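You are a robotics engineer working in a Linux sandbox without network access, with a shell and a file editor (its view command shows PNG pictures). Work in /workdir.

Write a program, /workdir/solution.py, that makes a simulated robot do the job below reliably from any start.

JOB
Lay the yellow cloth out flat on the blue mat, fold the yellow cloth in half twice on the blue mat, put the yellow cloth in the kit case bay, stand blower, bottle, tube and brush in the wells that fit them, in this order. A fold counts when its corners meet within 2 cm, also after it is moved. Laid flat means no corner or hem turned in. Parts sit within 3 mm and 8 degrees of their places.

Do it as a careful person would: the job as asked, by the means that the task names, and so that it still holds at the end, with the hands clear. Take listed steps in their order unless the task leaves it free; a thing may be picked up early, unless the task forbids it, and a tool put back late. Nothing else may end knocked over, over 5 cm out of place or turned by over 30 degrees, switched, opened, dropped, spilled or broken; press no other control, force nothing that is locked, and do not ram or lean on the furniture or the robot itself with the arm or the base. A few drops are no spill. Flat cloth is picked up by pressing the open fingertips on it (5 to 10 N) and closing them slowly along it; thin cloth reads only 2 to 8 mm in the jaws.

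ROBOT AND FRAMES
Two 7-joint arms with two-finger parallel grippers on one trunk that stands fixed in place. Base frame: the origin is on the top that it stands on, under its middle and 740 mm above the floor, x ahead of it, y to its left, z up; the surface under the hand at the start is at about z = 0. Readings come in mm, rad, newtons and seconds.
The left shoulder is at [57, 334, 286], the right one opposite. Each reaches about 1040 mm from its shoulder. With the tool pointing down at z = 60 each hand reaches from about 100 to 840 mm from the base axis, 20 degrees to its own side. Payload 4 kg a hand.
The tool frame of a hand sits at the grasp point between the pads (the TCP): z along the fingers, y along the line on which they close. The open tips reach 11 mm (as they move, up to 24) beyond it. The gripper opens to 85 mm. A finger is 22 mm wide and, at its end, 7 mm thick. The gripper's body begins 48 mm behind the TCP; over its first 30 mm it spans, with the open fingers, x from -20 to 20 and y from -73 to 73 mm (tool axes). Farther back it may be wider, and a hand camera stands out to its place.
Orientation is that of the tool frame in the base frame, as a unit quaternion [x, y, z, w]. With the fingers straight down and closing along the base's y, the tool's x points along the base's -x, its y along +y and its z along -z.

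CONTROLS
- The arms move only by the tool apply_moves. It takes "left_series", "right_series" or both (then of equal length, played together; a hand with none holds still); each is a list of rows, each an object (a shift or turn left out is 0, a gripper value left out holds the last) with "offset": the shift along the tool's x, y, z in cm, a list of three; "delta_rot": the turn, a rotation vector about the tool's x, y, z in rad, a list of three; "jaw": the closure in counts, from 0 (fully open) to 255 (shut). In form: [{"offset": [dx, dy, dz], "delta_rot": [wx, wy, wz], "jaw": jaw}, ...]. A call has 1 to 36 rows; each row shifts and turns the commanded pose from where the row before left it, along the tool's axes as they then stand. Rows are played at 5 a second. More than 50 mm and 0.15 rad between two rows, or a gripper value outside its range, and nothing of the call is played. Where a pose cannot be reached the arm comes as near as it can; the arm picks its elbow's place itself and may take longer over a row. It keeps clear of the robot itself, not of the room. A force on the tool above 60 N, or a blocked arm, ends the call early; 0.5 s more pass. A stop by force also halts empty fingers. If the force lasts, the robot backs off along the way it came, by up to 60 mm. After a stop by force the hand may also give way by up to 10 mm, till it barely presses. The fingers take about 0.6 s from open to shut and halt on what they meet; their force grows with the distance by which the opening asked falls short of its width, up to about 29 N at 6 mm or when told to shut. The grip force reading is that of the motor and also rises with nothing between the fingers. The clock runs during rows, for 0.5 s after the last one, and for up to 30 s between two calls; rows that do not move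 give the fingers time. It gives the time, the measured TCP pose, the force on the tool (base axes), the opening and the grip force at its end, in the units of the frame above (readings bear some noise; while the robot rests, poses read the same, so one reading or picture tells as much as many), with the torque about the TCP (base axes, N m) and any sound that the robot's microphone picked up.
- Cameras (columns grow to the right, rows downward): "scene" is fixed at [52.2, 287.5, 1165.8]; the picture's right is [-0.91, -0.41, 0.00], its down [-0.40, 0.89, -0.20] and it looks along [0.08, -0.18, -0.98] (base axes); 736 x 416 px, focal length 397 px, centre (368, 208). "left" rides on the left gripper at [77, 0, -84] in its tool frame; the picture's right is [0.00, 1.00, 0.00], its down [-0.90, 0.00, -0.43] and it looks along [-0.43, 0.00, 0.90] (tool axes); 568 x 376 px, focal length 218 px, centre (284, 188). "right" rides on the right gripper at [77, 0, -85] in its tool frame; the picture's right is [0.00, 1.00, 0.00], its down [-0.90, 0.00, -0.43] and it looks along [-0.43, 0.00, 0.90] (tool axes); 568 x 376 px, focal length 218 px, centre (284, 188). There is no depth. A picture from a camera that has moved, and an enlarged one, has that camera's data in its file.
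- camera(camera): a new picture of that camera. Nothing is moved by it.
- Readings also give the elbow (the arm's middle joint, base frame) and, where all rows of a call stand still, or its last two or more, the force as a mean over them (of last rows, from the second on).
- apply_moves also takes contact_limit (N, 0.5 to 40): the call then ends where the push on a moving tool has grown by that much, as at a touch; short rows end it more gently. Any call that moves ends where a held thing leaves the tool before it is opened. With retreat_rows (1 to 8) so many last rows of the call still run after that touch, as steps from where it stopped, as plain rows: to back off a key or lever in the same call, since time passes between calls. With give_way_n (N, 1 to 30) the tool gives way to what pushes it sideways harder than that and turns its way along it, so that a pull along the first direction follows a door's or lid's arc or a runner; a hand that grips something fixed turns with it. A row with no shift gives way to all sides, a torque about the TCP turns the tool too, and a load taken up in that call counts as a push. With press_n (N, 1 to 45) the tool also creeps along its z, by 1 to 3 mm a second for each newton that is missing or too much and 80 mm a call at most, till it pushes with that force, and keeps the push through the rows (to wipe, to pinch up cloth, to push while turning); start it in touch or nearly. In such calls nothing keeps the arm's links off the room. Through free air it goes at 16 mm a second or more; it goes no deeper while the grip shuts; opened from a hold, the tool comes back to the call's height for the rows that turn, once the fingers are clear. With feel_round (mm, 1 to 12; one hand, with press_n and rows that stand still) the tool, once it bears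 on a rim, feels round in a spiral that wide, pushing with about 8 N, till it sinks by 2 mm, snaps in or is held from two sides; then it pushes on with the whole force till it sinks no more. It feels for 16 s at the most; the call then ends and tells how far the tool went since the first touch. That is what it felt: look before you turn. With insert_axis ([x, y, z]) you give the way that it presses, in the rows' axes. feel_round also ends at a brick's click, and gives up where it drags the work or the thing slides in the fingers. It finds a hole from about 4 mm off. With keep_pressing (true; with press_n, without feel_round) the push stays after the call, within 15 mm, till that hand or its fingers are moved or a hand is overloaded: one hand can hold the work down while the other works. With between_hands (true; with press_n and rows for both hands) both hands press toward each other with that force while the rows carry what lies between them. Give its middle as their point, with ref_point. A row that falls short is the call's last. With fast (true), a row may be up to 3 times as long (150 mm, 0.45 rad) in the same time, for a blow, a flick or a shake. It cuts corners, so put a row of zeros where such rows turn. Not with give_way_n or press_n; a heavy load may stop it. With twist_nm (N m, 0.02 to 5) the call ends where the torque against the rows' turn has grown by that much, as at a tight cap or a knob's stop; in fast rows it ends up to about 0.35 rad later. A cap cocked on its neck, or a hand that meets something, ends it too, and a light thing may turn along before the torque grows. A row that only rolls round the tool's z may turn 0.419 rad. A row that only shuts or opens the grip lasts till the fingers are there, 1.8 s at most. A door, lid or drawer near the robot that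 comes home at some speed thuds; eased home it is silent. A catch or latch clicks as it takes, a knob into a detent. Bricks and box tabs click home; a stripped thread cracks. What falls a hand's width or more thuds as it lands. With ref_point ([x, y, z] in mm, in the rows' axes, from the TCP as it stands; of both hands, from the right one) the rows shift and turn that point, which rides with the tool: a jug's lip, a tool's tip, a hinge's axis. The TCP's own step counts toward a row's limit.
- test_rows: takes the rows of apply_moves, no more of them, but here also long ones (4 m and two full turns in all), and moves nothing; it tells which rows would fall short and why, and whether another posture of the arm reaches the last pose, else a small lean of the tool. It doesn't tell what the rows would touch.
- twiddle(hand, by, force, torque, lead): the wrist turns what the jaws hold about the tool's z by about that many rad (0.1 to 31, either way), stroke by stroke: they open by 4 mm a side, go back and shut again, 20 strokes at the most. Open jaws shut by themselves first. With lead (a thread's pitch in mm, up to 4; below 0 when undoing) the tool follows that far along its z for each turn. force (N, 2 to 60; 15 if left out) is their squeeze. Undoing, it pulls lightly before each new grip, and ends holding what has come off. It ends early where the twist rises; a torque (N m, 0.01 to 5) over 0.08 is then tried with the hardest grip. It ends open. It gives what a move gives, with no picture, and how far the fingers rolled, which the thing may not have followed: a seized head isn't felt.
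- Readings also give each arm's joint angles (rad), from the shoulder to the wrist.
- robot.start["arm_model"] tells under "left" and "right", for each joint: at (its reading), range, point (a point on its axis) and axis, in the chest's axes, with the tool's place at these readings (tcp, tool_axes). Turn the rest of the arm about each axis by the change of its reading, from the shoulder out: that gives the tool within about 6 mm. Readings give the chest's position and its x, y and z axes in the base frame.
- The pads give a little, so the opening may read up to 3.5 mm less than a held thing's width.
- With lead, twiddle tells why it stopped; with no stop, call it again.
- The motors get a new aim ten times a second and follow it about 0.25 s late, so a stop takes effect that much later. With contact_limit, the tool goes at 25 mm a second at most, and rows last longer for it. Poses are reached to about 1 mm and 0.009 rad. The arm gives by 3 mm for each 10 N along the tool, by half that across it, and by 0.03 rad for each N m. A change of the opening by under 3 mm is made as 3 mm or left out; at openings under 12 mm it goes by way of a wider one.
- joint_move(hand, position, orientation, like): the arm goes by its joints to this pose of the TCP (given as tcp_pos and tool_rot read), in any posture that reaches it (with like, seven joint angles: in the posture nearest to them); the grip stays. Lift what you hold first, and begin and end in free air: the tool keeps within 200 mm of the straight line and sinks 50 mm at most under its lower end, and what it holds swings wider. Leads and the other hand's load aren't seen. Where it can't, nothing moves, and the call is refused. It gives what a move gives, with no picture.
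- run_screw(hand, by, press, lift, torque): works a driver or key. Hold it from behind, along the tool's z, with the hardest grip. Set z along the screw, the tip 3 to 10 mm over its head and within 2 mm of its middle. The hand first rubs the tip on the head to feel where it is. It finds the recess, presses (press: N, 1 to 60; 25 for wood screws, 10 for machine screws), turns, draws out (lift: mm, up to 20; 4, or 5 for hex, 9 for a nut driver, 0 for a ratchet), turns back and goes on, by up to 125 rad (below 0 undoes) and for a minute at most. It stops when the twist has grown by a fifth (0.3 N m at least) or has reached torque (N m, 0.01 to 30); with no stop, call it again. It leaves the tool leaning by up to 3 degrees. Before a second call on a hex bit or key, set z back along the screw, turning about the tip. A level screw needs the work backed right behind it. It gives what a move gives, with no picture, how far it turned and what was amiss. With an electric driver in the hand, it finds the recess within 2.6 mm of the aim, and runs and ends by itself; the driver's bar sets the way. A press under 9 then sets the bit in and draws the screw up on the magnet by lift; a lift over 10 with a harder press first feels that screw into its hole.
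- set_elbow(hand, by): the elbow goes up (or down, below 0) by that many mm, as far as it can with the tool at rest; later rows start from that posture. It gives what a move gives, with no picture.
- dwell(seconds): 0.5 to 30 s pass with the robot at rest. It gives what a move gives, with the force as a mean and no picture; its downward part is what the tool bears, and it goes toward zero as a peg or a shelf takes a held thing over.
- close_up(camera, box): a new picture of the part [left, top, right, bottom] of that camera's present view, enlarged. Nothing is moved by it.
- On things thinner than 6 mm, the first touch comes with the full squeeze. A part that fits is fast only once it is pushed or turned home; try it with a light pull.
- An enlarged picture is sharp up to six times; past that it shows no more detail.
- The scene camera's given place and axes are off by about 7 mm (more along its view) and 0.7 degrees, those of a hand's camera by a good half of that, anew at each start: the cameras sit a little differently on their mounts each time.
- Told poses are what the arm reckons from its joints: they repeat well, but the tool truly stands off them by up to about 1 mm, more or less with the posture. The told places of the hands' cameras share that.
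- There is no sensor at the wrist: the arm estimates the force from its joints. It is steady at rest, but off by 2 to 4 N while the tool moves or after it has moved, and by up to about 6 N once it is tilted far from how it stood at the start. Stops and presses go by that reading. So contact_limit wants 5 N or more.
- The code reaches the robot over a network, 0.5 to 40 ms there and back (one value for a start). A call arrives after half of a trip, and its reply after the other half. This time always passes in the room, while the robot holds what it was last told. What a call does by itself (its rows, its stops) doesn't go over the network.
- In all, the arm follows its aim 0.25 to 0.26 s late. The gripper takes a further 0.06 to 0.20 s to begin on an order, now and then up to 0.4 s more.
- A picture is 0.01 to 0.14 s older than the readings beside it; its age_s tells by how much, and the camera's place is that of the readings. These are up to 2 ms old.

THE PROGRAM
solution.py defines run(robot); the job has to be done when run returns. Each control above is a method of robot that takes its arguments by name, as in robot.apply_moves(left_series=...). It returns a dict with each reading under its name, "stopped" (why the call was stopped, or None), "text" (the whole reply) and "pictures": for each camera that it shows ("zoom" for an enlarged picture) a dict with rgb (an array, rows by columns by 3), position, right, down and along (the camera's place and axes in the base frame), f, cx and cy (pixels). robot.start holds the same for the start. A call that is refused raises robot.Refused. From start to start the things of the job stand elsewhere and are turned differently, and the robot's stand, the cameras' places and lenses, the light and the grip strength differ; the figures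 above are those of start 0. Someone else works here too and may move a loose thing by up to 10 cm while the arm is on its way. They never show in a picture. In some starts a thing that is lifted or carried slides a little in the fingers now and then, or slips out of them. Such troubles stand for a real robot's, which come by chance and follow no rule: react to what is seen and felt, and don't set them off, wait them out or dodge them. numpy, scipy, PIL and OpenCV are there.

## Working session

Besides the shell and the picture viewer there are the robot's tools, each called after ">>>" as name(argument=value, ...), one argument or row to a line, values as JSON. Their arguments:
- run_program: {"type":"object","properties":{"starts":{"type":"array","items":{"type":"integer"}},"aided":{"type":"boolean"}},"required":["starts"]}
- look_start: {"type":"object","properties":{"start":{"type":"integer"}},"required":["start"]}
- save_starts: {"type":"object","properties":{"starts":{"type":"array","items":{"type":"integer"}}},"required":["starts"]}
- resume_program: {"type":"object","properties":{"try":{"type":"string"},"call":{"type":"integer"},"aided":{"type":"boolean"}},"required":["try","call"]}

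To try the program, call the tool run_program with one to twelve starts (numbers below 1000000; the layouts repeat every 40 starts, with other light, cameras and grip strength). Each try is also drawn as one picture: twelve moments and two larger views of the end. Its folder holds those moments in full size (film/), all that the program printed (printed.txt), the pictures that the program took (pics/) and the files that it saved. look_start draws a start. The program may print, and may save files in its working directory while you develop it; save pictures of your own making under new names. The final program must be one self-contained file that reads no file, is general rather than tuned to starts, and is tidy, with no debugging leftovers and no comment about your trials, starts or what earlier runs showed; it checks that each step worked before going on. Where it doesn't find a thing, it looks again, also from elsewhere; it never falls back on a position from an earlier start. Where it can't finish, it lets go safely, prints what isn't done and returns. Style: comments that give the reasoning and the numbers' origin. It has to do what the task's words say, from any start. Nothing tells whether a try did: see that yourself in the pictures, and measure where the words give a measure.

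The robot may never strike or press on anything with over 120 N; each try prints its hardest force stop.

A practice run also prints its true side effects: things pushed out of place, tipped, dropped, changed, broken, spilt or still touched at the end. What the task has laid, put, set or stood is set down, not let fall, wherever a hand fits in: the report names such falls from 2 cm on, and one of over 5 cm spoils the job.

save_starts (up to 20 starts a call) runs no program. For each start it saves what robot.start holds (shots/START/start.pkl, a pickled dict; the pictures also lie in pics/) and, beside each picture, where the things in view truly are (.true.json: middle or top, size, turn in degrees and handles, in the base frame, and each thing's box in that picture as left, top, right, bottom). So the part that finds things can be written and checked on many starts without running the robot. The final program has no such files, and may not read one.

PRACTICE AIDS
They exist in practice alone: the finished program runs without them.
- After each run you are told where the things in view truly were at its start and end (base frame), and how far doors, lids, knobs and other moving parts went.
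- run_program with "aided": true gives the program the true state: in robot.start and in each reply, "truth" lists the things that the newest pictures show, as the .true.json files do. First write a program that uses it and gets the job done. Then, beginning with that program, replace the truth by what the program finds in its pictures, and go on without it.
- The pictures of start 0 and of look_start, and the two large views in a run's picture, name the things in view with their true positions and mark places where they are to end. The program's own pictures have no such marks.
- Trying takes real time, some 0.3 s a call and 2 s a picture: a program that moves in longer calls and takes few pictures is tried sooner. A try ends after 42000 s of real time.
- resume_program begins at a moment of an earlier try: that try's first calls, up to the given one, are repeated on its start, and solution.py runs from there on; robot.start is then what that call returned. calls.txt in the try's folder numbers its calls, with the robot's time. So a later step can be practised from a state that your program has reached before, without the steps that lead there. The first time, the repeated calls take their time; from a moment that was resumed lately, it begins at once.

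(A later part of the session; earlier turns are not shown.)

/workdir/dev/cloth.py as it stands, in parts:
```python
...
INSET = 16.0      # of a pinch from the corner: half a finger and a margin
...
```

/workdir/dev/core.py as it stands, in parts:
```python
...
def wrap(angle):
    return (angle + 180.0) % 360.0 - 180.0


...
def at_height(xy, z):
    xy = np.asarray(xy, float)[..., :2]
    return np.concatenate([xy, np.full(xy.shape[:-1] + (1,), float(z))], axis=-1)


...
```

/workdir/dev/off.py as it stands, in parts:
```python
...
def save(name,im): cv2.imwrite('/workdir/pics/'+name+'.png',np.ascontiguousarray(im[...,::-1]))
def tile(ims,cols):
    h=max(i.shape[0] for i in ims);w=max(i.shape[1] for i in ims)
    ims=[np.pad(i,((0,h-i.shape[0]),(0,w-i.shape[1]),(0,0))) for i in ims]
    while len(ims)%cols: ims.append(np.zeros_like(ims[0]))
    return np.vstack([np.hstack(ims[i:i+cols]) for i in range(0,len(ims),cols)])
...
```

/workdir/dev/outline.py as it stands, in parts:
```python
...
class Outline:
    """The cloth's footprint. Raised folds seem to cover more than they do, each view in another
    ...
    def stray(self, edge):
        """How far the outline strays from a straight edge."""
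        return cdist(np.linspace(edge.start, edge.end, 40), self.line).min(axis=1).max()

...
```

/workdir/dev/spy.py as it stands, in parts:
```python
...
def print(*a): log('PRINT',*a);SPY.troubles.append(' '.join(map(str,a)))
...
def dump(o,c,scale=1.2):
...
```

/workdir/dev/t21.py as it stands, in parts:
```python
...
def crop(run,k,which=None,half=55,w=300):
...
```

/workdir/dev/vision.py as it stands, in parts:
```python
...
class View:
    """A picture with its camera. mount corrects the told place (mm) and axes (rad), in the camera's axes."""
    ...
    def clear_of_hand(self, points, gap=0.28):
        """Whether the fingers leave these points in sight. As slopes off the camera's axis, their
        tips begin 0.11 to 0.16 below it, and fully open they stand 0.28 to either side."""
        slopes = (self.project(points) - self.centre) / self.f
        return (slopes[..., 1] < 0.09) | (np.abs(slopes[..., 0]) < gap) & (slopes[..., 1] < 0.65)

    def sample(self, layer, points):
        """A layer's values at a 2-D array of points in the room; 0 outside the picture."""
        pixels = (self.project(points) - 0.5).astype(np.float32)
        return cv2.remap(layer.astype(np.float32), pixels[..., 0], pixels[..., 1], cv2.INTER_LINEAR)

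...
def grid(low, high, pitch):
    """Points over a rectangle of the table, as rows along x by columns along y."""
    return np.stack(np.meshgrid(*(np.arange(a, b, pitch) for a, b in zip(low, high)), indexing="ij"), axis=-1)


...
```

```bash
cd /workdir; ./sv 175 90
```

```text
#4 368s VARIANT {stage: 0} 11:28:21
#16 376s sides [[309,312],[312,313]] 7.0 302 1.012 -23
#16 376s STAGE 1 [[194,-217,1],[200,97,1],[504,99,1],[503,-211,1]] top 11 open 0.99 
#16 376s fold 1 90
#19 380s way 4 [(1, 0), (1, 0), (0, 0), (0, 0)]
#20 380s shift [1,0] 0.97
#21 380s shift [2,1] 0.98
#22 384s pinch [1.9, 1.9]
#24 388s hanging [[197,84,20],[214,107,306],[509,92,309],[498,118,20]] top 318 open 0.1  [220,94,309] [1.9, 1.9]
#28 393s half [[190,15,1],[215,-187,112],[509,-203,115],[498,24,11]] top 125 open 0.72  [220,-201,116] [1.9, 1.9]
#29 393s corner left [192,14]
#30 393s corner right [503,25]
#34 397s close [[189,21,1],[203,-45,41],[498,-48,48],[497,19,11]] top 57 open 0.55 MISS1 78 [208,-58,48] [1.9, 1.9]
#35 397s corner left [190,19]
#36 397s corner right [504,20]
#50 412s sides [[154,158],[319,309]] 3.3 147 0.513 -27
#50 412s STAGE 2 [[188,22,1],[201,0,2],[498,11,5],[502,21,5]] top 14 open 0.51 MISS1 26
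#53 429s pinch [1.9, 2.6]
#56 434s dragged [[246,23,1],[259,2,3],[552,9,2],[556,18,3]] top 15 open 0.5 MISS1 25 [478,6,69] [37.1, 36.8]
#60 437s corner left [556,18]
#61 437s corner right [554,-138]
#64 437s ready [[246,23,1],[259,2,3],[552,9,2],[556,18,3]] top 15 open 0.5 MISS1 25 [527,11,74] [85.1, 85.1]
#66 444s shut [[248,25,1],[260,4,3],[550,5,26],[550,12,24]] top 26 open 0.5 MISS1 24 [541,7,6] [2.6, 0.0]
#67 446s T: the cloths end wasnt taken by its faces
#81 461s sides [[155,157],[305,307]] 6.2 145 0.501 29
#81 461s STAGE 2 [[247,25,1],[260,4,3],[561,9,-5],[560,18,-6]] top 15 open 0.5 MISS1 25
#85 468s corner left [562,19]
#86 468s corner right [557,-137]
#89 468s ready [[247,25,1],[260,4,3],[561,9,-5],[560,18,-6]] top 15 open 0.5 MISS1 25 [527,9,72] [85.1, 85.1]
#91 475s shut [[250,23,1],[263,2,3],[551,8,26],[551,13,26]] top 30 open 0.48 MISS1 25 [541,8,6] [1.9, 1.9]
#96 484s half [[503,80,5],[501,62,3],[281,65,142],[281,70,143]] top 146 open 0.37 MISS1 18 [281,65,120] [1.9, 1.9]
#97 484s corner left [510,78]
#98 484s corner right [512,-73]
#102 489s close [[504,80,5],[501,62,2],[453,70,69],[453,75,69]] top 72 open 0.27 MISS1 18 MISS2 83 [445,70,48] [1.9, 1.9]
#103 489s corner left [504,77]
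#104 489s corner right [505,-73]
#106 491s landed [[511,81,5],[509,63,2],[492,69,30],[493,74,29]] top 32 open 0.25 MISS1 18 MISS2 34 [482,69,10] [1.9, 1.9]
#119 506s sides [[156,155],[157,156]] 3.6 152 0.257 -6
#119 506s STAGE 3 [[511,83,3],[510,65,1],[503,75,12],[504,80,11]] top 20 open 0.26 MISS1 16 MISS2 19
#124 515s pushed [[541,84,2],[540,66,1],[534,75,12],[534,80,11]] top 20 open 0.26 MISS1 15 MISS2 18 [382,-8,66] [85.1, 85.1]
#128 522s corner left [541,80]
#129 522s corner right [555,-72]
#132 522s ready [[541,84,2],[540,66,1],[534,75,12],[534,80,11]] top 20 open 0.26 MISS1 15 MISS2 18 [527,71,76] [85.1, 85.1]
#132 522s T: the cloths end doesnt overhang the table
#146 536s sides [[157,154],[156,156]] 3.0 152 0.254 25
#146 536s STAGE 3 [[541,84,2],[540,66,1],[534,75,12],[534,80,11]] top 20 open 0.26 MISS1 15 MISS2 18
#151 544s pushed [[545,83,1],[544,66,0],[537,75,12],[538,80,10]] top 20 open 0.26 MISS1 17 MISS2 18 [384,-9,67] [85.1, 85.1]
#155 552s corner left [545,80]
#156 552s corner right [559,-72]
#159 552s ready [[545,83,1],[544,66,0],[537,75,12],[538,80,10]] top 20 open 0.26 MISS1 17 MISS2 18 [527,72,76] [85.1, 85.1]
#159 552s T: the cloths end doesnt overhang the table
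#161 555s Traceback (most recent call last):
  File "solution.py", line 1925, in run
    try: f(r);end=ok
  File "solution.py", line 1965, in run
    c.finish()
  File "solution.py", line 1837, in finish
    raise Trouble("the cloth didnt come to lie as it should")
<run_path>.Trouble: the cloth didnt come to lie as it should
```

View /workdir/pics/a.png

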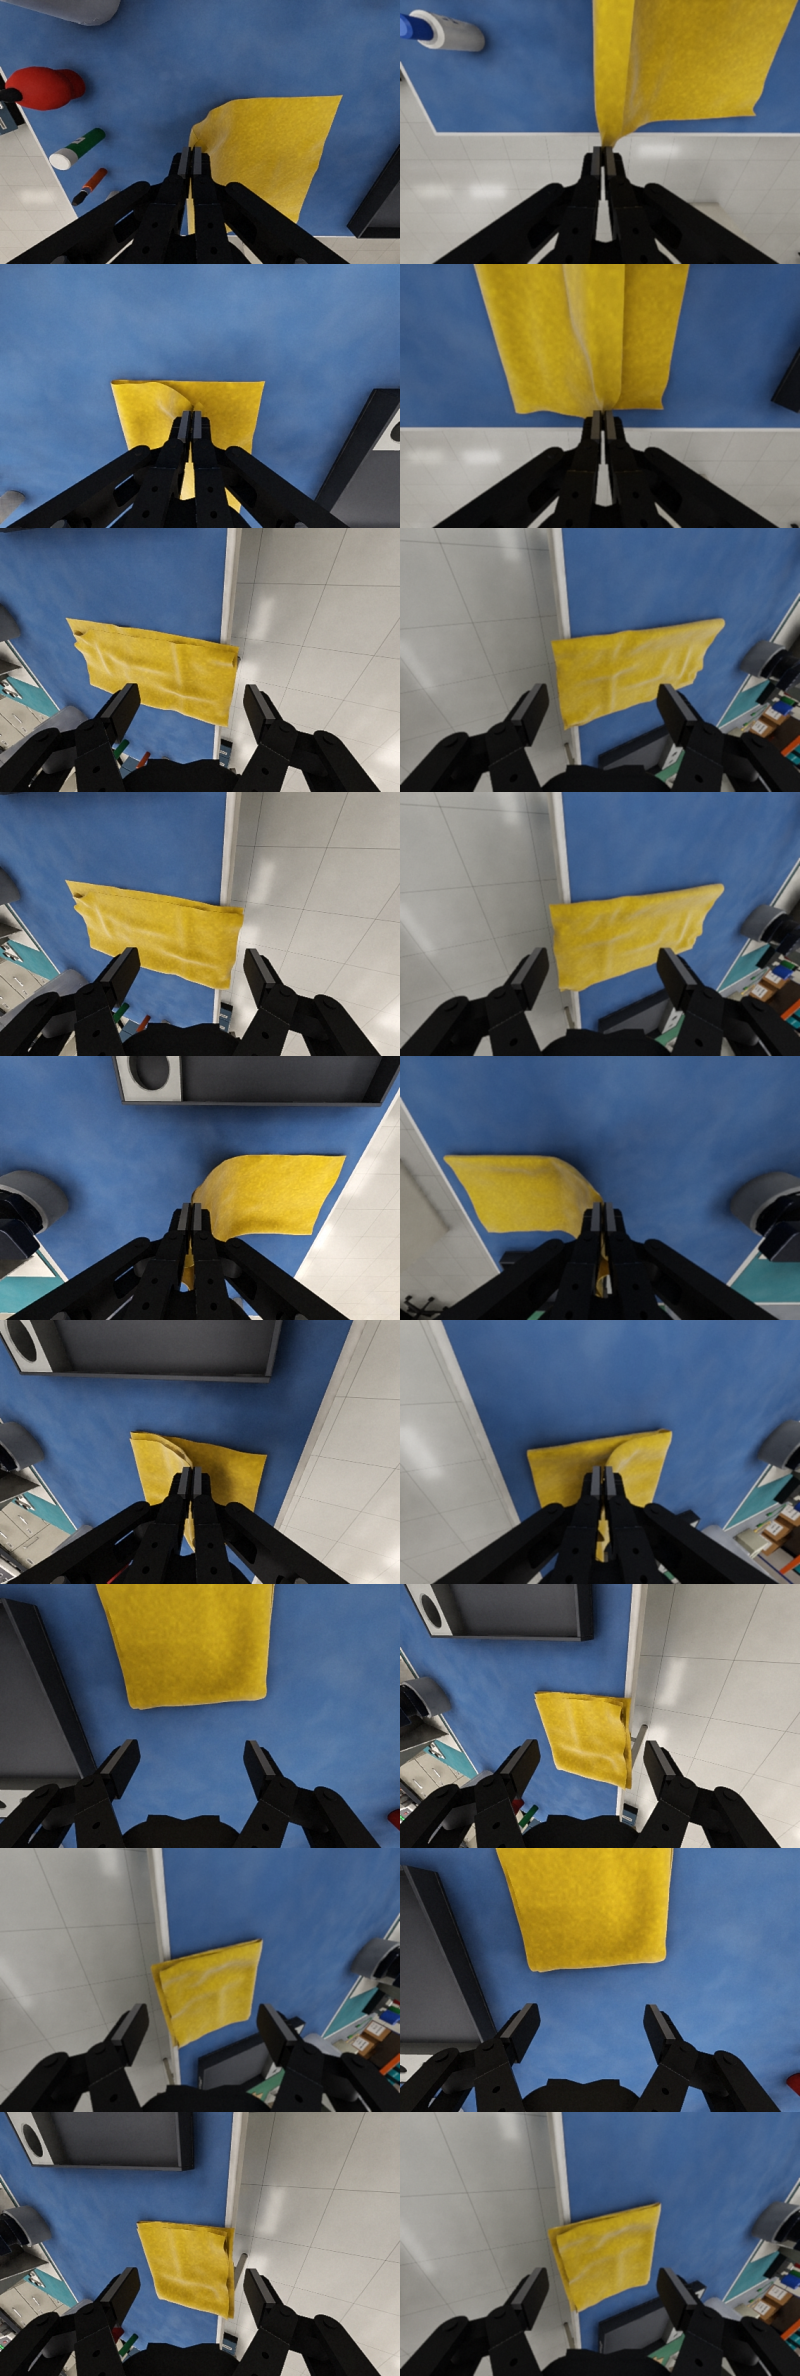

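```bash
cd /workdir; cat dev/t21.py
ls runs/055_start11 | head -30
```

```text
import sys,pickle,numpy as np,cv2
from off import *
def crop(run,k,which=None,half=55,w=300):
    d=pickle.load(open(f'/workdir/runs/{run}/o{k:02d}.pkl','rb'));t=d[-1];C=np.array(t['own_corners'])
    # worst corner: the one nearest to the centroid in plan
    i=np.argmin(np.linalg.norm(C[:,:2]-C[:,:2].mean(0),axis=1)+[np.linalg.norm(C[j,:2]-C[j-1,:2])+np.linalg.norm(C[j,:2]-C[(j+1)%4,:2]) for j in range(4)]) if which is None else which
    best=None
    for cam,p,m in d[:-1]:
        p={k2:(np.array(v) if isinstance(v,(list,tuple)) else v) for k2,v in p.items()};dist=np.linalg.norm(C[i]-p['position']);res=p['f']/dist
        u=proj(p,C[i]);h=half*res
        if h<u[0]+10 and u[0]<p['rgb'].shape[1]-h+10 and h<u[1]+10 and u[1]<p['rgb'].shape[0]-h+10 and (best is None or res>best[0]): best=(res,p,u,h)
    if best is None: return np.zeros((w,w,3),np.uint8)
    res,p,u,h=best;M=np.array([[w/2/h,0,w/2-u[0]*w/2/h],[0,w/2/h,w/2-u[1]*w/2/h]])
    im=cv2.warpAffine(p['rgb'],M,(w,w),flags=cv2.INTER_CUBIC);cv2.circle(im,(w//2,w//2),4,(255,0,255),1)
    cv2.putText(im,f'{run[9:]}/{k} c{i} z{C[i,2]:.0f} {t["lies_open"]}',(2,14),0,.45,(255,255,255),1);return im
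if __name__=='__main__':
    L=eval(sys.argv[1]);save('a',tile([crop(f'047_start{s}',k,w=250) for s,ks in L for k in ks],6))
calls.txt
film
film.png
log.txt
o00.pkl
o00.png
o01.pkl
o01.png
o02.pkl
o02.png
o03.pkl
o03.png
o04.pkl
o04.png
pics
printed.txt
side.png
solution.py
```

```bash
cd /workdir/dev; python3 -c "
from t21 import *
save('a',tile([crop('055_start11',k,c,half=50,w=300) for k,c in((0,1),(1,1),(1,2))],3))"; cd ..; for k in 0 1 2 3 4 5 6 7 8 9 10 12; do echo "== $k"; grep -E "STAGE|spread|snatch|PRINT" runs/047_start$k/log.txt | awk '/STAGE/{printf "%s(%s) ", $4, $NF ~ /^[0-9]+$/ ? $(NF-2) : $NF} /spread/{printf "s%s:%s>%s ", $4,$6,$8} /snatch/{printf "H "} /PRINT/{printf "T "}'; echo; done
```

```text
== 0
0(0.19) H 0(0.5) s301:-28>0 1(0.94) 2(0.5) 3(16) 0(27) s143:-2>0 s142:-3>0 H 0(0.26) s306:179>180 H 0(0.3) s254:16>0 0(0.46) s279:0>0 0(0.49) s276:1>0 0(0.94) s304:-90>180 0(0.96) H H H T T T T T T T 
== 1
0(0.24) H H 0(0.56) s131:-68>0 0(0.58) s240:86>180 0(0.92) s310:3>0 0(0.94) s275:-177>180 0(0.96) H 0(0.66) s282:173>180 s180:-104>180 0(0.68) s310:96>180 0(0.69) s284:-13>0 0(0.93) s291:-5>0 0(0.95) s303:5>0 0(0.96) s306:2>0 T T T T T T T 
== 2
0(0.2) H 0(0.52) s270:-179>180 0(0.59) s308:-9>0 1(0.96) 2(0.5) 0(30) s147:174>180 s146:174>180 T 0(46) H 0(0.42) s250:-40>0 0(0.44) s239:-5>0 0(0.45) s243:2>0 0(0.45) H 0(0.2) H T T T T 
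== 3
0(0.18) H 0(0.61) s311:-35>0 1(0.96) 0(0.5) s310:91>180 s323:-87>180 T 0(0.31) s195:-134>180 0(0.81) s315:-98>180 0(0.84) H 0(0.69) s277:-12>0 1(0.95) 2(0.48) 3(8) 0(8) H T T 
== 4
0(0.22) H 0(0.48) H 0(0.76) s306:-6>0 0(0.96) s306:2>0 0(0.95) s305:-93>180 s290:-179>180 1(0.94) 2(0.5) 3(13) 0(12) T 0(28) H 0(0.37) s144:-64>0 0(0.41) s258:-92>180 T T T T T T 
== 5
0(0.18) H 0(0.35) H 0(0.58) s303:-40>0 1(0.94) 2(0.49) 3(10) 0(23) H 0(0.52) T 0(0.52) H 0(0.36) H 0(0.7) s301:-27>0 0(0.93) s298:1>0 T T T T T T T 
== 6
0(0.22) H H 0(0.4) s244:170>180 H 0(0.42) H 0(0.52) s276:175>180 s194:-2>0 s193:-2>0 T 0(0.52) s186:-8>0 H 0(0.57) s300:-11>0 0(0.93) s309:178>180 0(0.96) s311:-1>0 0(0.97) s309:2>0 0(0.96) s301:-3>0 0(0.96) s302:178>180 0(0.95) s307:1>0 T 
== 7
0(0.27) H 0(0.38) H 0(0.69) s242:-23>0 0(0.89) s306:88>180 s302:-86>180 0(0.82) s308:-9>0 0(0.91) s305:-1>0 0(0.91) s306:-176>180 0(0.88) s310:87>180 s311:-5>0 0(0.94) s301:92>180 0(0.98) s299:86>180 0(0.95) H 0(0.72) s307:170>180 T T T T T T T 
== 8
0(0.21) s186:-162>180 H 0(0.53) H 0(0.7) s306:174>180 0(0.75) s310:-9>0 0(0.95) s311:-2>0 0(0.93) s271:-178>180 0(0.51) H H 0(0.47) s281:-82>0 T 0(0.47) s282:-82>0 T 0(0.47) s282:-82>0 T 0(0.47) s282:-82>0 T 0(0.47) s282:-82>0 T T T T T T T T 
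== 9
0(0.22) s180:154>180 0(0.37) s165:-47>0 0(0.74) s282:-90>180 0(0.96) s281:0>0 0(0.94) s278:-90>180 T 0(0.3) H 0(0.44) H 0(0.62) s282:-28>0 0(0.93) s266:-91>180 T 0(0.22) H 0(0.53) s283:-32>0 0(0.94) s269:-92>180 s271:-178>180 T T T 
== 10
0(0.19) H 0(0.44) s227:25>0 H 0(0.47) H 0(0.3) H T 0(74) s150:-60>0 0(0.7) s308:-85>180 0(0.78) s214:-97>180 0(0.76) H 0(0.79) s313:-5>0 0(0.96) s310:0>0 0(0.95) s309:-1>0 s294:-89>0 0(0.96) s299:90>180 T T T T T T 
== 12
0(0.24) H H 0(0.41) s199:22>0 s198:22>0 s146:-64>0 T 0(0.27) s177:-100>180 0(0.25) s146:77>0 H 0(0.48) s279:179>180 s245:9>0 0(0.91) s310:-94>180 1(0.96) 2(0.49) 0(0.26) s147:171>180 T 0(20) T 0(0.24) H 0(0.56) s281:-58>0 T T 
```

View /workdir/pics/a.png

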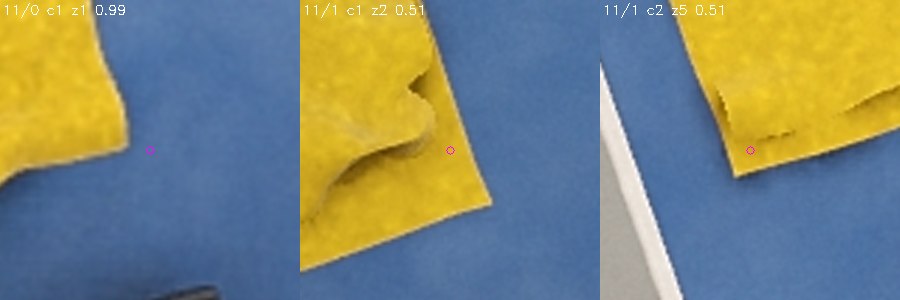

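```bash
cd /workdir/dev; cat off.py | head -32; grep -c "left the tool" ../runs/047_start*/log.txt | tr '\n' ' ' | sed 's/..\/runs\/047_//g;s/\/log.txt//g'; cat > t25.py <<'E'
from fake import *
import glob,sys
from multiprocessing import Pool
def load(f):
    d=pickle.load(open(f,'rb'));t=d[-1]
    if t is None or t['lies_open']<.87: return None
    V=[View(c,{k:(np.array(v) if isinstance(v,(list,tuple)) else v) for k,v in p.items()},m) for c,p,m in d[:-1]]
    C=np.array(t['own_corners']);o=Outline(V,C[:,:2].min(0)-55,C[:,:2].max(0)+55,1.)
    return f,{k:getattr(o,k) for k in('mask','low','z','area','line','middle')},t
if __name__=='__main__':
    R=[r for r in Pool(4).map(load,sorted(sum((glob.glob(f'../runs/{n}_start*/o*.pkl') for n in sys.argv[1:]),[]))) if r];pickle.dump(R,open('state/flats.pkl','wb'));print(len(R))
E
python3 t25.py 047
```

```text
import json,cv2,numpy as np,glob
def load(f):
    f=f[:-4] if f.endswith('.png') else f
    p={k:(np.array(v,float) if isinstance(v,list) else v) for k,v in json.load(open(f+'.json')).items()}
    p['rgb']=cv2.imread(f+'.png')[...,::-1].copy();return p
def truth(s): return {t['name']:t for t in json.load(open(f'/workdir/shots/{s}/pics/000_scene.true.json'))['things']}
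def proj(p,P):
    d=np.asarray(P,float)-p['position'];z=d@p['along']
    return np.stack([p['cx']+p['f']*(d@p['right'])/z,p['cy']+p['f']*(d@p['down'])/z],-1)
def samp(p,P):
    m=proj(p,P).astype(np.float32)-.5
    return cv2.remap(p['rgb'],m[...,0],m[...,1],cv2.INTER_CUBIC)
def save(name,im): cv2.imwrite('/workdir/pics/'+name+'.png',np.ascontiguousarray(im[...,::-1]))
def tile(ims,cols):
    h=max(i.shape[0] for i in ims);w=max(i.shape[1] for i in ims)
    ims=[np.pad(i,((0,h-i.shape[0]),(0,w-i.shape[1]),(0,0))) for i in ims]
    while len(ims)%cols: ims.append(np.zeros_like(ims[0]))
    return np.vstack([np.hstack(ims[i:i+cols]) for i in range(0,len(ims),cols)])
def code(*names):
    g={'__name__':'__main__'}
    exec('\n'.join(open(f'/workdir/dev/{n}.py').read() for n in names),g);return g
def draw_outline(G,o,half=190,scale=1.5,k=0,centre=None):
    c=o.middle if centre is None else centre
    pts=G['grid'](c-half,c+half,1/scale)[::-1,::-1]
    im=np.ascontiguousarray(samp(dict(position=o.views[k].position,right=o.views[k].axes[:,0],down=o.views[k].axes[:,1],along=o.views[k].axes[:,2],f=o.views[k].f,cx=o.views[k].centre[0],cy=o.views[k].centre[1],rgb=o.views[k].picture['rgb']),G['at_height'](pts,1)))
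    px=lambda p:tuple(int(round(v)) for v in((pts[0,0]-p)*scale)[::-1])
    for p in o.line[::2]: cv2.circle(im,px(p),0,(255,255,255),1)
    for q in o.corners:
        good=abs(q.angle-90)<15
        for e in(q.before,q.after): cv2.line(im,px(e.start),px(e.end),(255,0,0) if good else (0,255,0),1)
        cv2.putText(im,f'{q.angle:.0f} {q.before.length:.0f}/{q.after.length:.0f}',px(q.tip),0,.4,(255,255,255),1)
    return im,px
start0:0 start1:0 start10:0 start12:4 start2:0 start3:2 start4:6 start5:2 start6:0 start7:0 start8:0 start9:4 multiprocessing.pool.RemoteTraceback: 
"""
Traceback (most recent call last):
  File "/workdir/dev/t25.py", line 5, in load
    d=pickle.load(open(f,'rb'));t=d[-1]
      ^^^^^^
NameError: name 'pickle' is not defined. Did you forget to import 'pickle'?
"""

The above exception was the direct cause of the following exception:

Traceback (most recent call last):
  File "/workdir/dev/t25.py", line 11, in <module>
    R=[r for r in Pool(4).map(load,sorted(sum((glob.glob(f'../runs/{n}_start*/o*.pkl') for n in sys.argv[1:]),[]))) if r];pickle.dump(R,open('state/flats.pkl','wb'));print(len(R))
                  ~~~~~~~~~~~^^^^^^^^^^^^^^^^^^^^^^^^^^^^^^^^^^^^^^^^^^^^^^^^^^^^^^^^^^^^^^^^^^^^^^^^^^^^^^^^^^^^^^
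NameError: name 'pickle' is not defined
```

```bash
cd /workdir/dev; sed -i 's/^import glob,sys/import glob,sys,pickle/' t25.py; python3 t25.py 047; for k in 3 4 5 9 12; do grep -B4 "! .*left the tool" ../runs/047_start$k/log.txt | grep -vE "shift|look" | cut -c1-110 | sed "s/^/$k /" | grep -E "pinch|left the|scoop|hanging|snatch|level" ; done | head -30; cat > t26.py <<'E'
from fake import *
import pickle
def items():
    for f,d,t in pickle.load(open('state/flats.pkl','rb')):
        o=Outline.__new__(Outline);o.__dict__.update(d);yield f,o,t
if __name__=='__main__':
  ims=[]
  for f,o,t in items():
    C=np.array(t['own_corners']);T=np.array([e.start for e in o.sides]);i=cdist(T,C[:,:2]).argmin(1)
    err=np.linalg.norm(T-C[i,:2],axis=1);gap=cdist(T,o.line).min(1)
    print(f[17:].replace('.pkl',''),t['lies_open'],round(t['top_z']),'L',[round(e.length) for e in o.sides],'st',round(max(o.stray(e) for e in o.sides)),'A%.2f'%(o.area/310**2),'gap',gap.round().astype(int).tolist(),'true',err.round().astype(int).tolist(),'z',C[i,2].astype(int).tolist())
E
python3 t26.py | tr -d ' ' | sed 's/L\[/ L[/;s/st/ st/;s/gap/ g/;s/true/ t/;s/z\[/ z[/;s/A/ A/'
```

```text
41
3 #205 310s pinch [0.8, 1.6]
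3 #206 317s    ! ['stopped in row 30 (left hand): the held thing left the tool; the commanded pose is now the me
4 #461 712s    ! ['stopped in row 19 (left hand): the held thing left the tool; the commanded pose is now the me
4 #499 764s    ! ['stopped in row 6 (right hand): the held thing left the tool; the commanded pose is now the me
4 #610 898s    ! ['stopped in row 7 (right hand): the held thing left the tool; the commanded pose is now the me
5 #347 580s    ! ['stopped in row 19 (left hand): the held thing left the tool; the commanded pose is now the me
9 #194 260s pinch [1.3, 2.1]
9 #195 265s    ! ['stopped in row 20 (left hand): the held thing left the tool; the commanded pose is now the me
9 #335 501s pinch [2.7, 1.7]
9 #336 507s    ! ['stopped in row 28 (right hand): the held thing left the tool; the commanded pose is now the m
12 #156 236s    ! ['stopped in row 19 (right hand): the held thing left the tool; the commanded pose is now the m
12 #422 707s pinch [0.8]
12 #424 713s    ! ['stopped in row 19 (left hand): the held thing left the tool; the commanded pose is now the me
0/o030.9410 L[307,306,299,305] st6 A0.97 g[5,6,3,1] t[3,3,3,7] z[5,2,2,1]
0/o110.9428 L[308,310,300,303] st20 A0.97 g[20,6,3,2] t[24,4,5,2] z[28,1,4,11]
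0/o120.9615 L[307,308,312,308] st10 A0.99 g[5,10,5,8] t[4,7,4,5] z[1,1,8,9]
1/o040.9217 L[289,302,316,300] st15 A0.95 g[15,5,8,4] t[36,7,6,2] z[3,17,1,1]
1/o050.9414 L[309,300,310,306] st20 A0.97 g[20,4,15,10] t[37,4,13,11] z[1,14,1,1]
1/o060.9613 L[300,315,314,297] st13 A0.97 g[13,8,11,6] t[31,14,7,4] z[6,1,1,1]
1/o100.9316 L[310,299,304,298] st19 A0.96 g[3,19,1,9] t[6,31,3,9] z[1,16,5,15]
1/o110.9516 L[306,312,307,300] st18 A0.98 g[3,18,4,5] t[9,31,1,1] z[1,16,3,1]
1/o120.9616 L[306,313,310,299] st18 A0.98 g[3,18,8,3] t[8,30,5,2] z[1,16,1,1]
10/o100.9615 L[311,316,309,302] st24 A0.99 g[24,7,13,3] t[52,4,13,4] z[1,1,1,3]
10/o110.9515 L[312,311,308,302] st22 A0.98 g[22,8,11,7] t[51,5,17,6] z[1,1,4,3]
10/o120.9617 L[303,316,312,303] st21 A0.98 g[7,21,15,5] t[6,46,12,12] z[3,1,1,1]
12/o060.9120 L[307,309,289,302] st25 A0.94 g[12,10,2,25] t[15,9,3,52] z[16,20,1,1]
12/o070.9615 L[305,310,308,311] st7 A1.00 g[0,2,4,7] t[2,2,2,7] z[8,1,1,15]
2/o040.9614 L[296,307,316,306] st9 A0.98 g[7,4,7,9] t[14,2,4,10] z[6,4,1,1]
3/o030.9611 L[310,315,305,303] st8 A0.99 g[5,8,8,4] t[5,4,7,4] z[2,1,2,2]
3/o090.9514 L[305,300,309,309] st10 A0.98 g[6,5,10,5] t[7,3,17,8] z[12,1,1,3]
4/o040.9616 L[305,306,314,308] st12 A0.99 g[5,12,7,4] t[2,15,4,6] z[13,8,1,2]
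4/o050.9516 L[308,308,312,305] st12 A0.99 g[5,12,8,6] t[3,15,5,7] z[12,8,3,1]
4/o060.9416 L[304,308,307,307] st8 A0.98 g[5,6,8,6] t[3,5,5,7] z[12,8,1,1]
5/o040.9413 L[305,299,309,309] st8 A0.97 g[6,3,4,4] t[4,1,4,4] z[1,1,1,1]
5/o120.9312 L[305,304,301,305] st12 A0.96 g[7,12,4,4] t[6,20,4,2] z[1,1,5,3]
6/o070.9313 L[307,308,295,304] st13 A0.96 g[13,4,7,9] t[16,1,11,6] z[1,1,7,1]
6/o080.9611 L[302,315,310,309] st13 A0.99 g[8,13,5,8] t[11,8,3,7] z[1,1,4,1]
6/o090.9713 L[310,311,305,306] st12 A0.99 g[9,12,6,8] t[7,8,9,6] z[1,1,2,2]
6/o100.969 L[311,312,308,298] st12 A0.98 g[8,12,6,7] t[6,7,7,10] z[1,1,3,1]
6/o110.9610 L[312,315,304,299] st12 A0.98 g[9,12,10,3] t[7,8,10,6] z[1,1,3,1]
6/o120.9511 L[306,303,311,305] st12 A0.98 g[11,12,6,3] t[11,14,5,3] z[1,1,2,1]
7/o040.8916 L[306,312,260,311] st12 A0.91 g[12,9,2,3] t[19,8,22,2] z[1,5,1,1]
7/o060.9117 L[311,273,309,300] st11 A0.93 g[2,2,4,7] t[14,18,2,7] z[7,1,1,1]
7/o070.9120 L[312,270,311,313] st16 A0.94 g[5,2,9,16] t[8,17,14,16] z[15,1,1,1]
7/o080.8818 L[300,256,316,314] st10 A0.91 g[2,5,5,8] t[5,21,2,6] z[6,1,1,1]
7/o090.9419 L[312,275,312,318] st13 A0.96 g[10,5,13,7] t[13,28,11,6] z[11,1,3,1]
7/o100.9811 L[312,308,310,312] st12 A1.00 g[11,12,5,4] t[6,9,3,1] z[1,1,1,2]
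7/o110.9512 L[313,318,313,288] st11 A0.98 g[10,11,7,5] t[29,8,5,2] z[1,1,1,1]
8/o050.9514 L[301,308,318,308] st18 A0.98 g[18,6,12,9] t[17,2,11,7] z[1,1,1,1]
8/o060.9313 L[301,307,317,300] st29 A0.96 g[18,5,29,8] t[17,1,36,10] z[1,1,1,1]
9/o040.9621 L[306,313,310,305] st20 A0.99 g[12,9,20,1] t[10,9,22,2] z[1,1,21,1]
9/o050.9421 L[308,299,309,315] st12 A0.98 g[10,6,12,11] t[7,7,24,11] z[1,1,21,1]
9/o090.9318 L[307,313,309,297] st31 A0.96 g[4,31,13,9] t[4,41,11,18] z[1,9,1,18]
9/o120.9417 L[306,316,310,297] st27 A0.98 g[4,27,10,10] t[1,36,8,19] z[1,10,1,17]
```

```bash
cd /workdir/dev; cat > t27.py <<'E'
from t26 import *
import sys
L=[]
for f,o,t in items():
    C=np.array(t['own_corners']);T=np.array([e.start for e in o.sides]);idx=cdist(T,C[:,:2]).argmin(1);line=o.line
    back,ahead=line-np.roll(line,11,axis=0),np.roll(line,-11,axis=0)-line
    bend=wrap(np.degrees(np.arctan2(ahead[:,1],ahead[:,0])-np.arctan2(back[:,1],back[:,0])))
    for tip,i in zip(T,idx):
        D=np.linalg.norm(line-tip,axis=1);near=D<D.min()+14;k=np.argmax(np.where(near,bend,-99))
        L.append((bend[k],f,tip,line[k],C[i],np.linalg.norm(C[i,:2]-line[k]),D.min()))
L.sort(key=lambda l:l[0]);print(np.histogram([l[0] for l in L],range(30,125,5))[0])
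def crop(l,w=140,half=38):
    b,f,tip,p,c,e,g=l;d=pickle.load(open(f,'rb'));V=[View(c_,{k:(np.array(v) if isinstance(v,(list,tuple)) else v) for k,v in q.items()},m) for c_,q,m in d[:-1]]
    v=max(V,key=lambda v:v.f/np.linalg.norm(v.position-at_height(p,0))*v.clear_of_hand(at_height(p,0)));P=at_height(grid(p-half,p+half,2*half/w),1)[:w,:w][::-1,::-1]
    im=np.dstack([v.sample(v.picture['rgb'][...,k],P) for k in range(3)]).astype(np.uint8).copy()
    cv2.circle(im,tuple(((p+half-c[:2])*w/2/half)[::-1].astype(int).tolist()),2,(255,0,255),1)
    cv2.putText(im,f'{f[17:].replace(".pkl","").replace("/o","/")} b{b:.0f}',(1,11),0,.4,(255,255,255),1);cv2.putText(im,f'g{g:.0f} e{e:.0f} z{c[2]:.0f}',(1,w-3),0,.4,(255,255,255),1);return im
a,b=map(int,sys.argv[1:3]);save('a',tile([crop(l) for l in L[a:b]],9))
E
python3 t27.py 0 72
```

```text
[ 0  4  6  9  3  9 21 22 16 37 16 10  5  3  0  2  0  0]
```

View /workdir/pics/a.png

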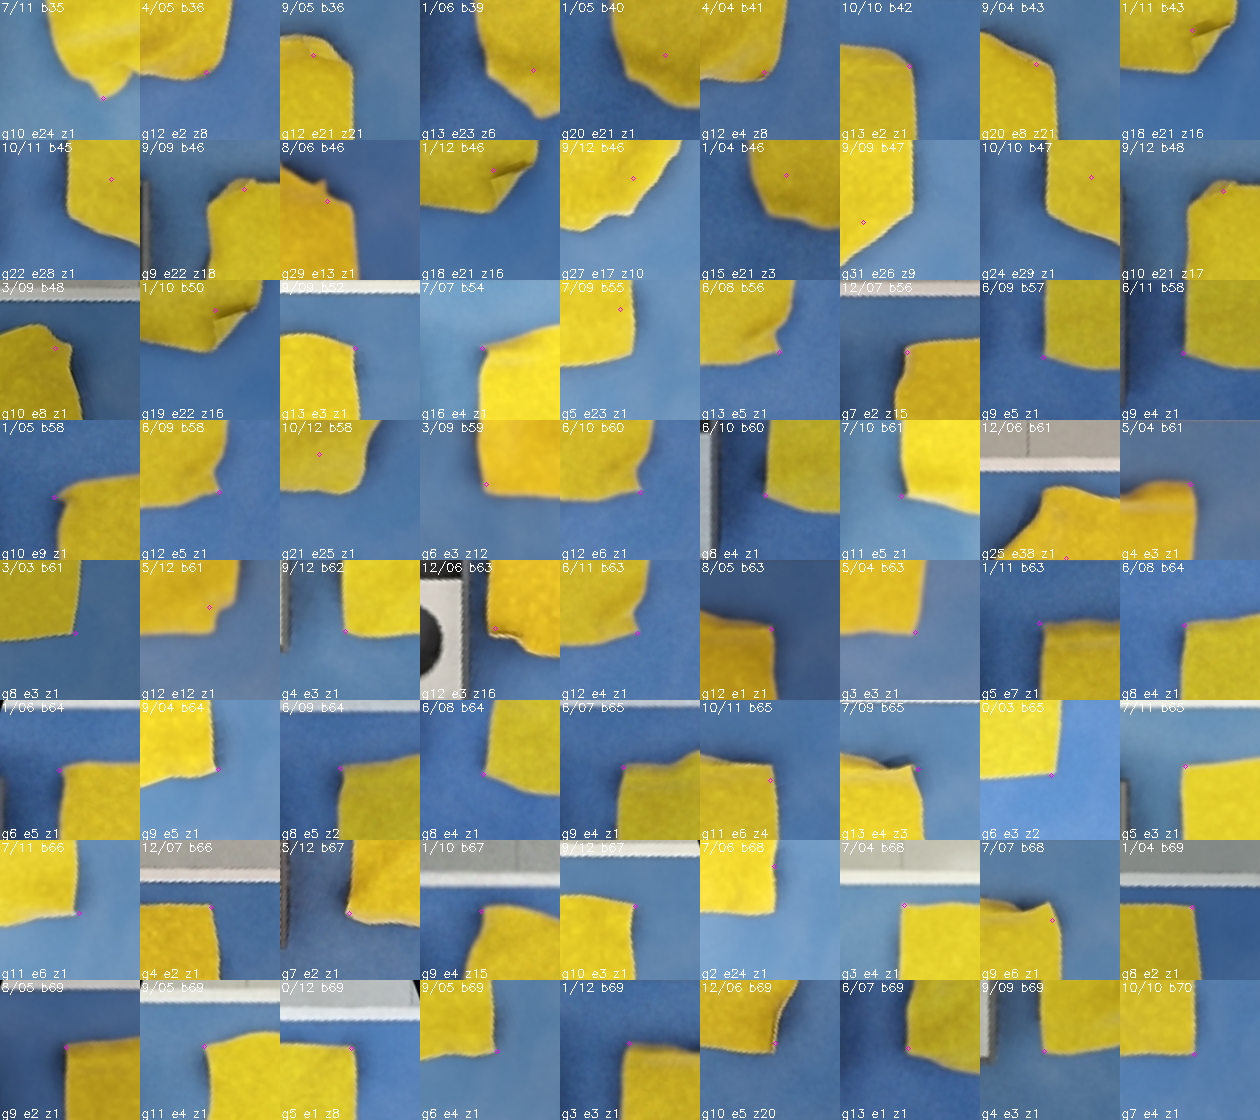

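```bash
cd /workdir
for k in 0 1 2 3 4 5 6 7 8 9 10 12; do sed '/CLOTH FAILED/q' runs/047_start$k/log.txt | grep "PRINT" | grep -v "CLOTH FAILED" | cut -c1-190 | sed "s/PRINT Trying again//;s/^/$k /"; done | awk '{k=$1 $4 $5 $6 $7 $8 $9; if(!(k in s)){s[k]=1;print}}'; echo; for k in 0 1 2 3 4 5 6 7 8 9 10 12; do sed '/CLOTH FAILED/q' runs/047_start$k/log.txt | grep -A3 " spread " | grep -A0 -E "way" >/dev/null; sed '/CLOTH FAILED/q' runs/047_start$k/log.txt | awk '/ spread /{f=1} /corner|fold|stow/{f=0} f&&/ pinch /{printf "%s%s ",$4,$5}'; echo; done
```

```text
2 #288 446s : the yellow cloth wasn't found
3 #206 317s : a move ended early: stopped in row 30 (left hand): the held thing left the tool; the commanded pose is now the measured one
4 #368 545s : the yellow cloth wasn't found
4 #461 712s : a move ended early: stopped in row 19 (left hand): the held thing left the tool; the commanded pose is now the measured one
5 #347 580s : a move ended early: stopped in row 19 (left hand): the held thing left the tool; the commanded pose is now the measured one
6 #278 468s : the cloth is no longer where it was
8 #353 566s : the cloth is no longer where it was
9 #195 265s : a move ended early: stopped in row 20 (left hand): the held thing left the tool; the commanded pose is now the measured one
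10 #274 444s : no second corner of the hanging cloth could be taken
12 #156 236s : a move ended early: stopped in row 19 (right hand): the held thing left the tool; the commanded pose is now the measured one
12 #399 660s : the yellow cloth wasn't found

[2.0,1.5] [2.4,5.9] [2.0,3.5] [2.0,2.9] [2.4,1.5] [2.0,2.0] [2.0,1.5] [2.0,1.5] 
[2.0,2.0] [2.0,2.0] [1.5,1.5] [1.5,2.0] [1.5,2.0] [2.0,2.4] [2.0,2.4] [2.0,2.0] [2.4,2.0] [2.0,2.0] 
[2.2,1.5] [1.5,1.9] [2.2,3.7] [3.3,3.0] [1.9,1.9] [1.9,1.9] [2.2,1.1] 
[1.6,2.0] [2.0,0.0] [0.8,1.6] [1.6,2.0] [2.4,1.6] [1.6,1.6] 
[1.2,1.6] [2.1,2.1] [0.0,2.1] [2.3,1.2] 
[2.0,2.0] [1.7,1.7] [2.0,1.7] 
[2.8,1.6] [3.2,2.4] [0.0,2.4] [2.0,2.8] [2.4,2.0] [2.0,1.6] [2.0,1.6] [2.4,2.0] [2.0,2.0] [2.4,1.6] [2.0,2.0] 
[1.6,2.0] [2.0,6.8] [1.6,1.6] [2.0,2.0] [2.0,2.0] [2.0,1.6] [2.0,0.0] [2.0,2.0] [2.0,1.6] [1.6,2.0] [2.0,2.0] 
[3.1,1.9] [1.9,2.5] [1.9,1.9] [2.5,1.9] [1.9,0.3] 
[2.3,2.3] [2.1,2.1] [2.1,2.1] [2.1,2.1] [1.3,2.1] [2.1,1.7] [2.7,1.7] [2.1,2.1] [4.0,1.7] [2.1,2.1] 
[7.9,2.0] [2.0,1.5] [2.4,2.0] [1.5,2.0] [2.0,2.0] [2.0,2.4] [2.9,2.4] [2.0,2.0] [2.0,2.0] 
[2.8,1.6] [2.8,2.0] [2.0,1.2] [2.8,2.4] [2.4,2.8] [2.0,2.0] [2.4,1.2] [2.0,4.0] [2.0,2.4] 
```

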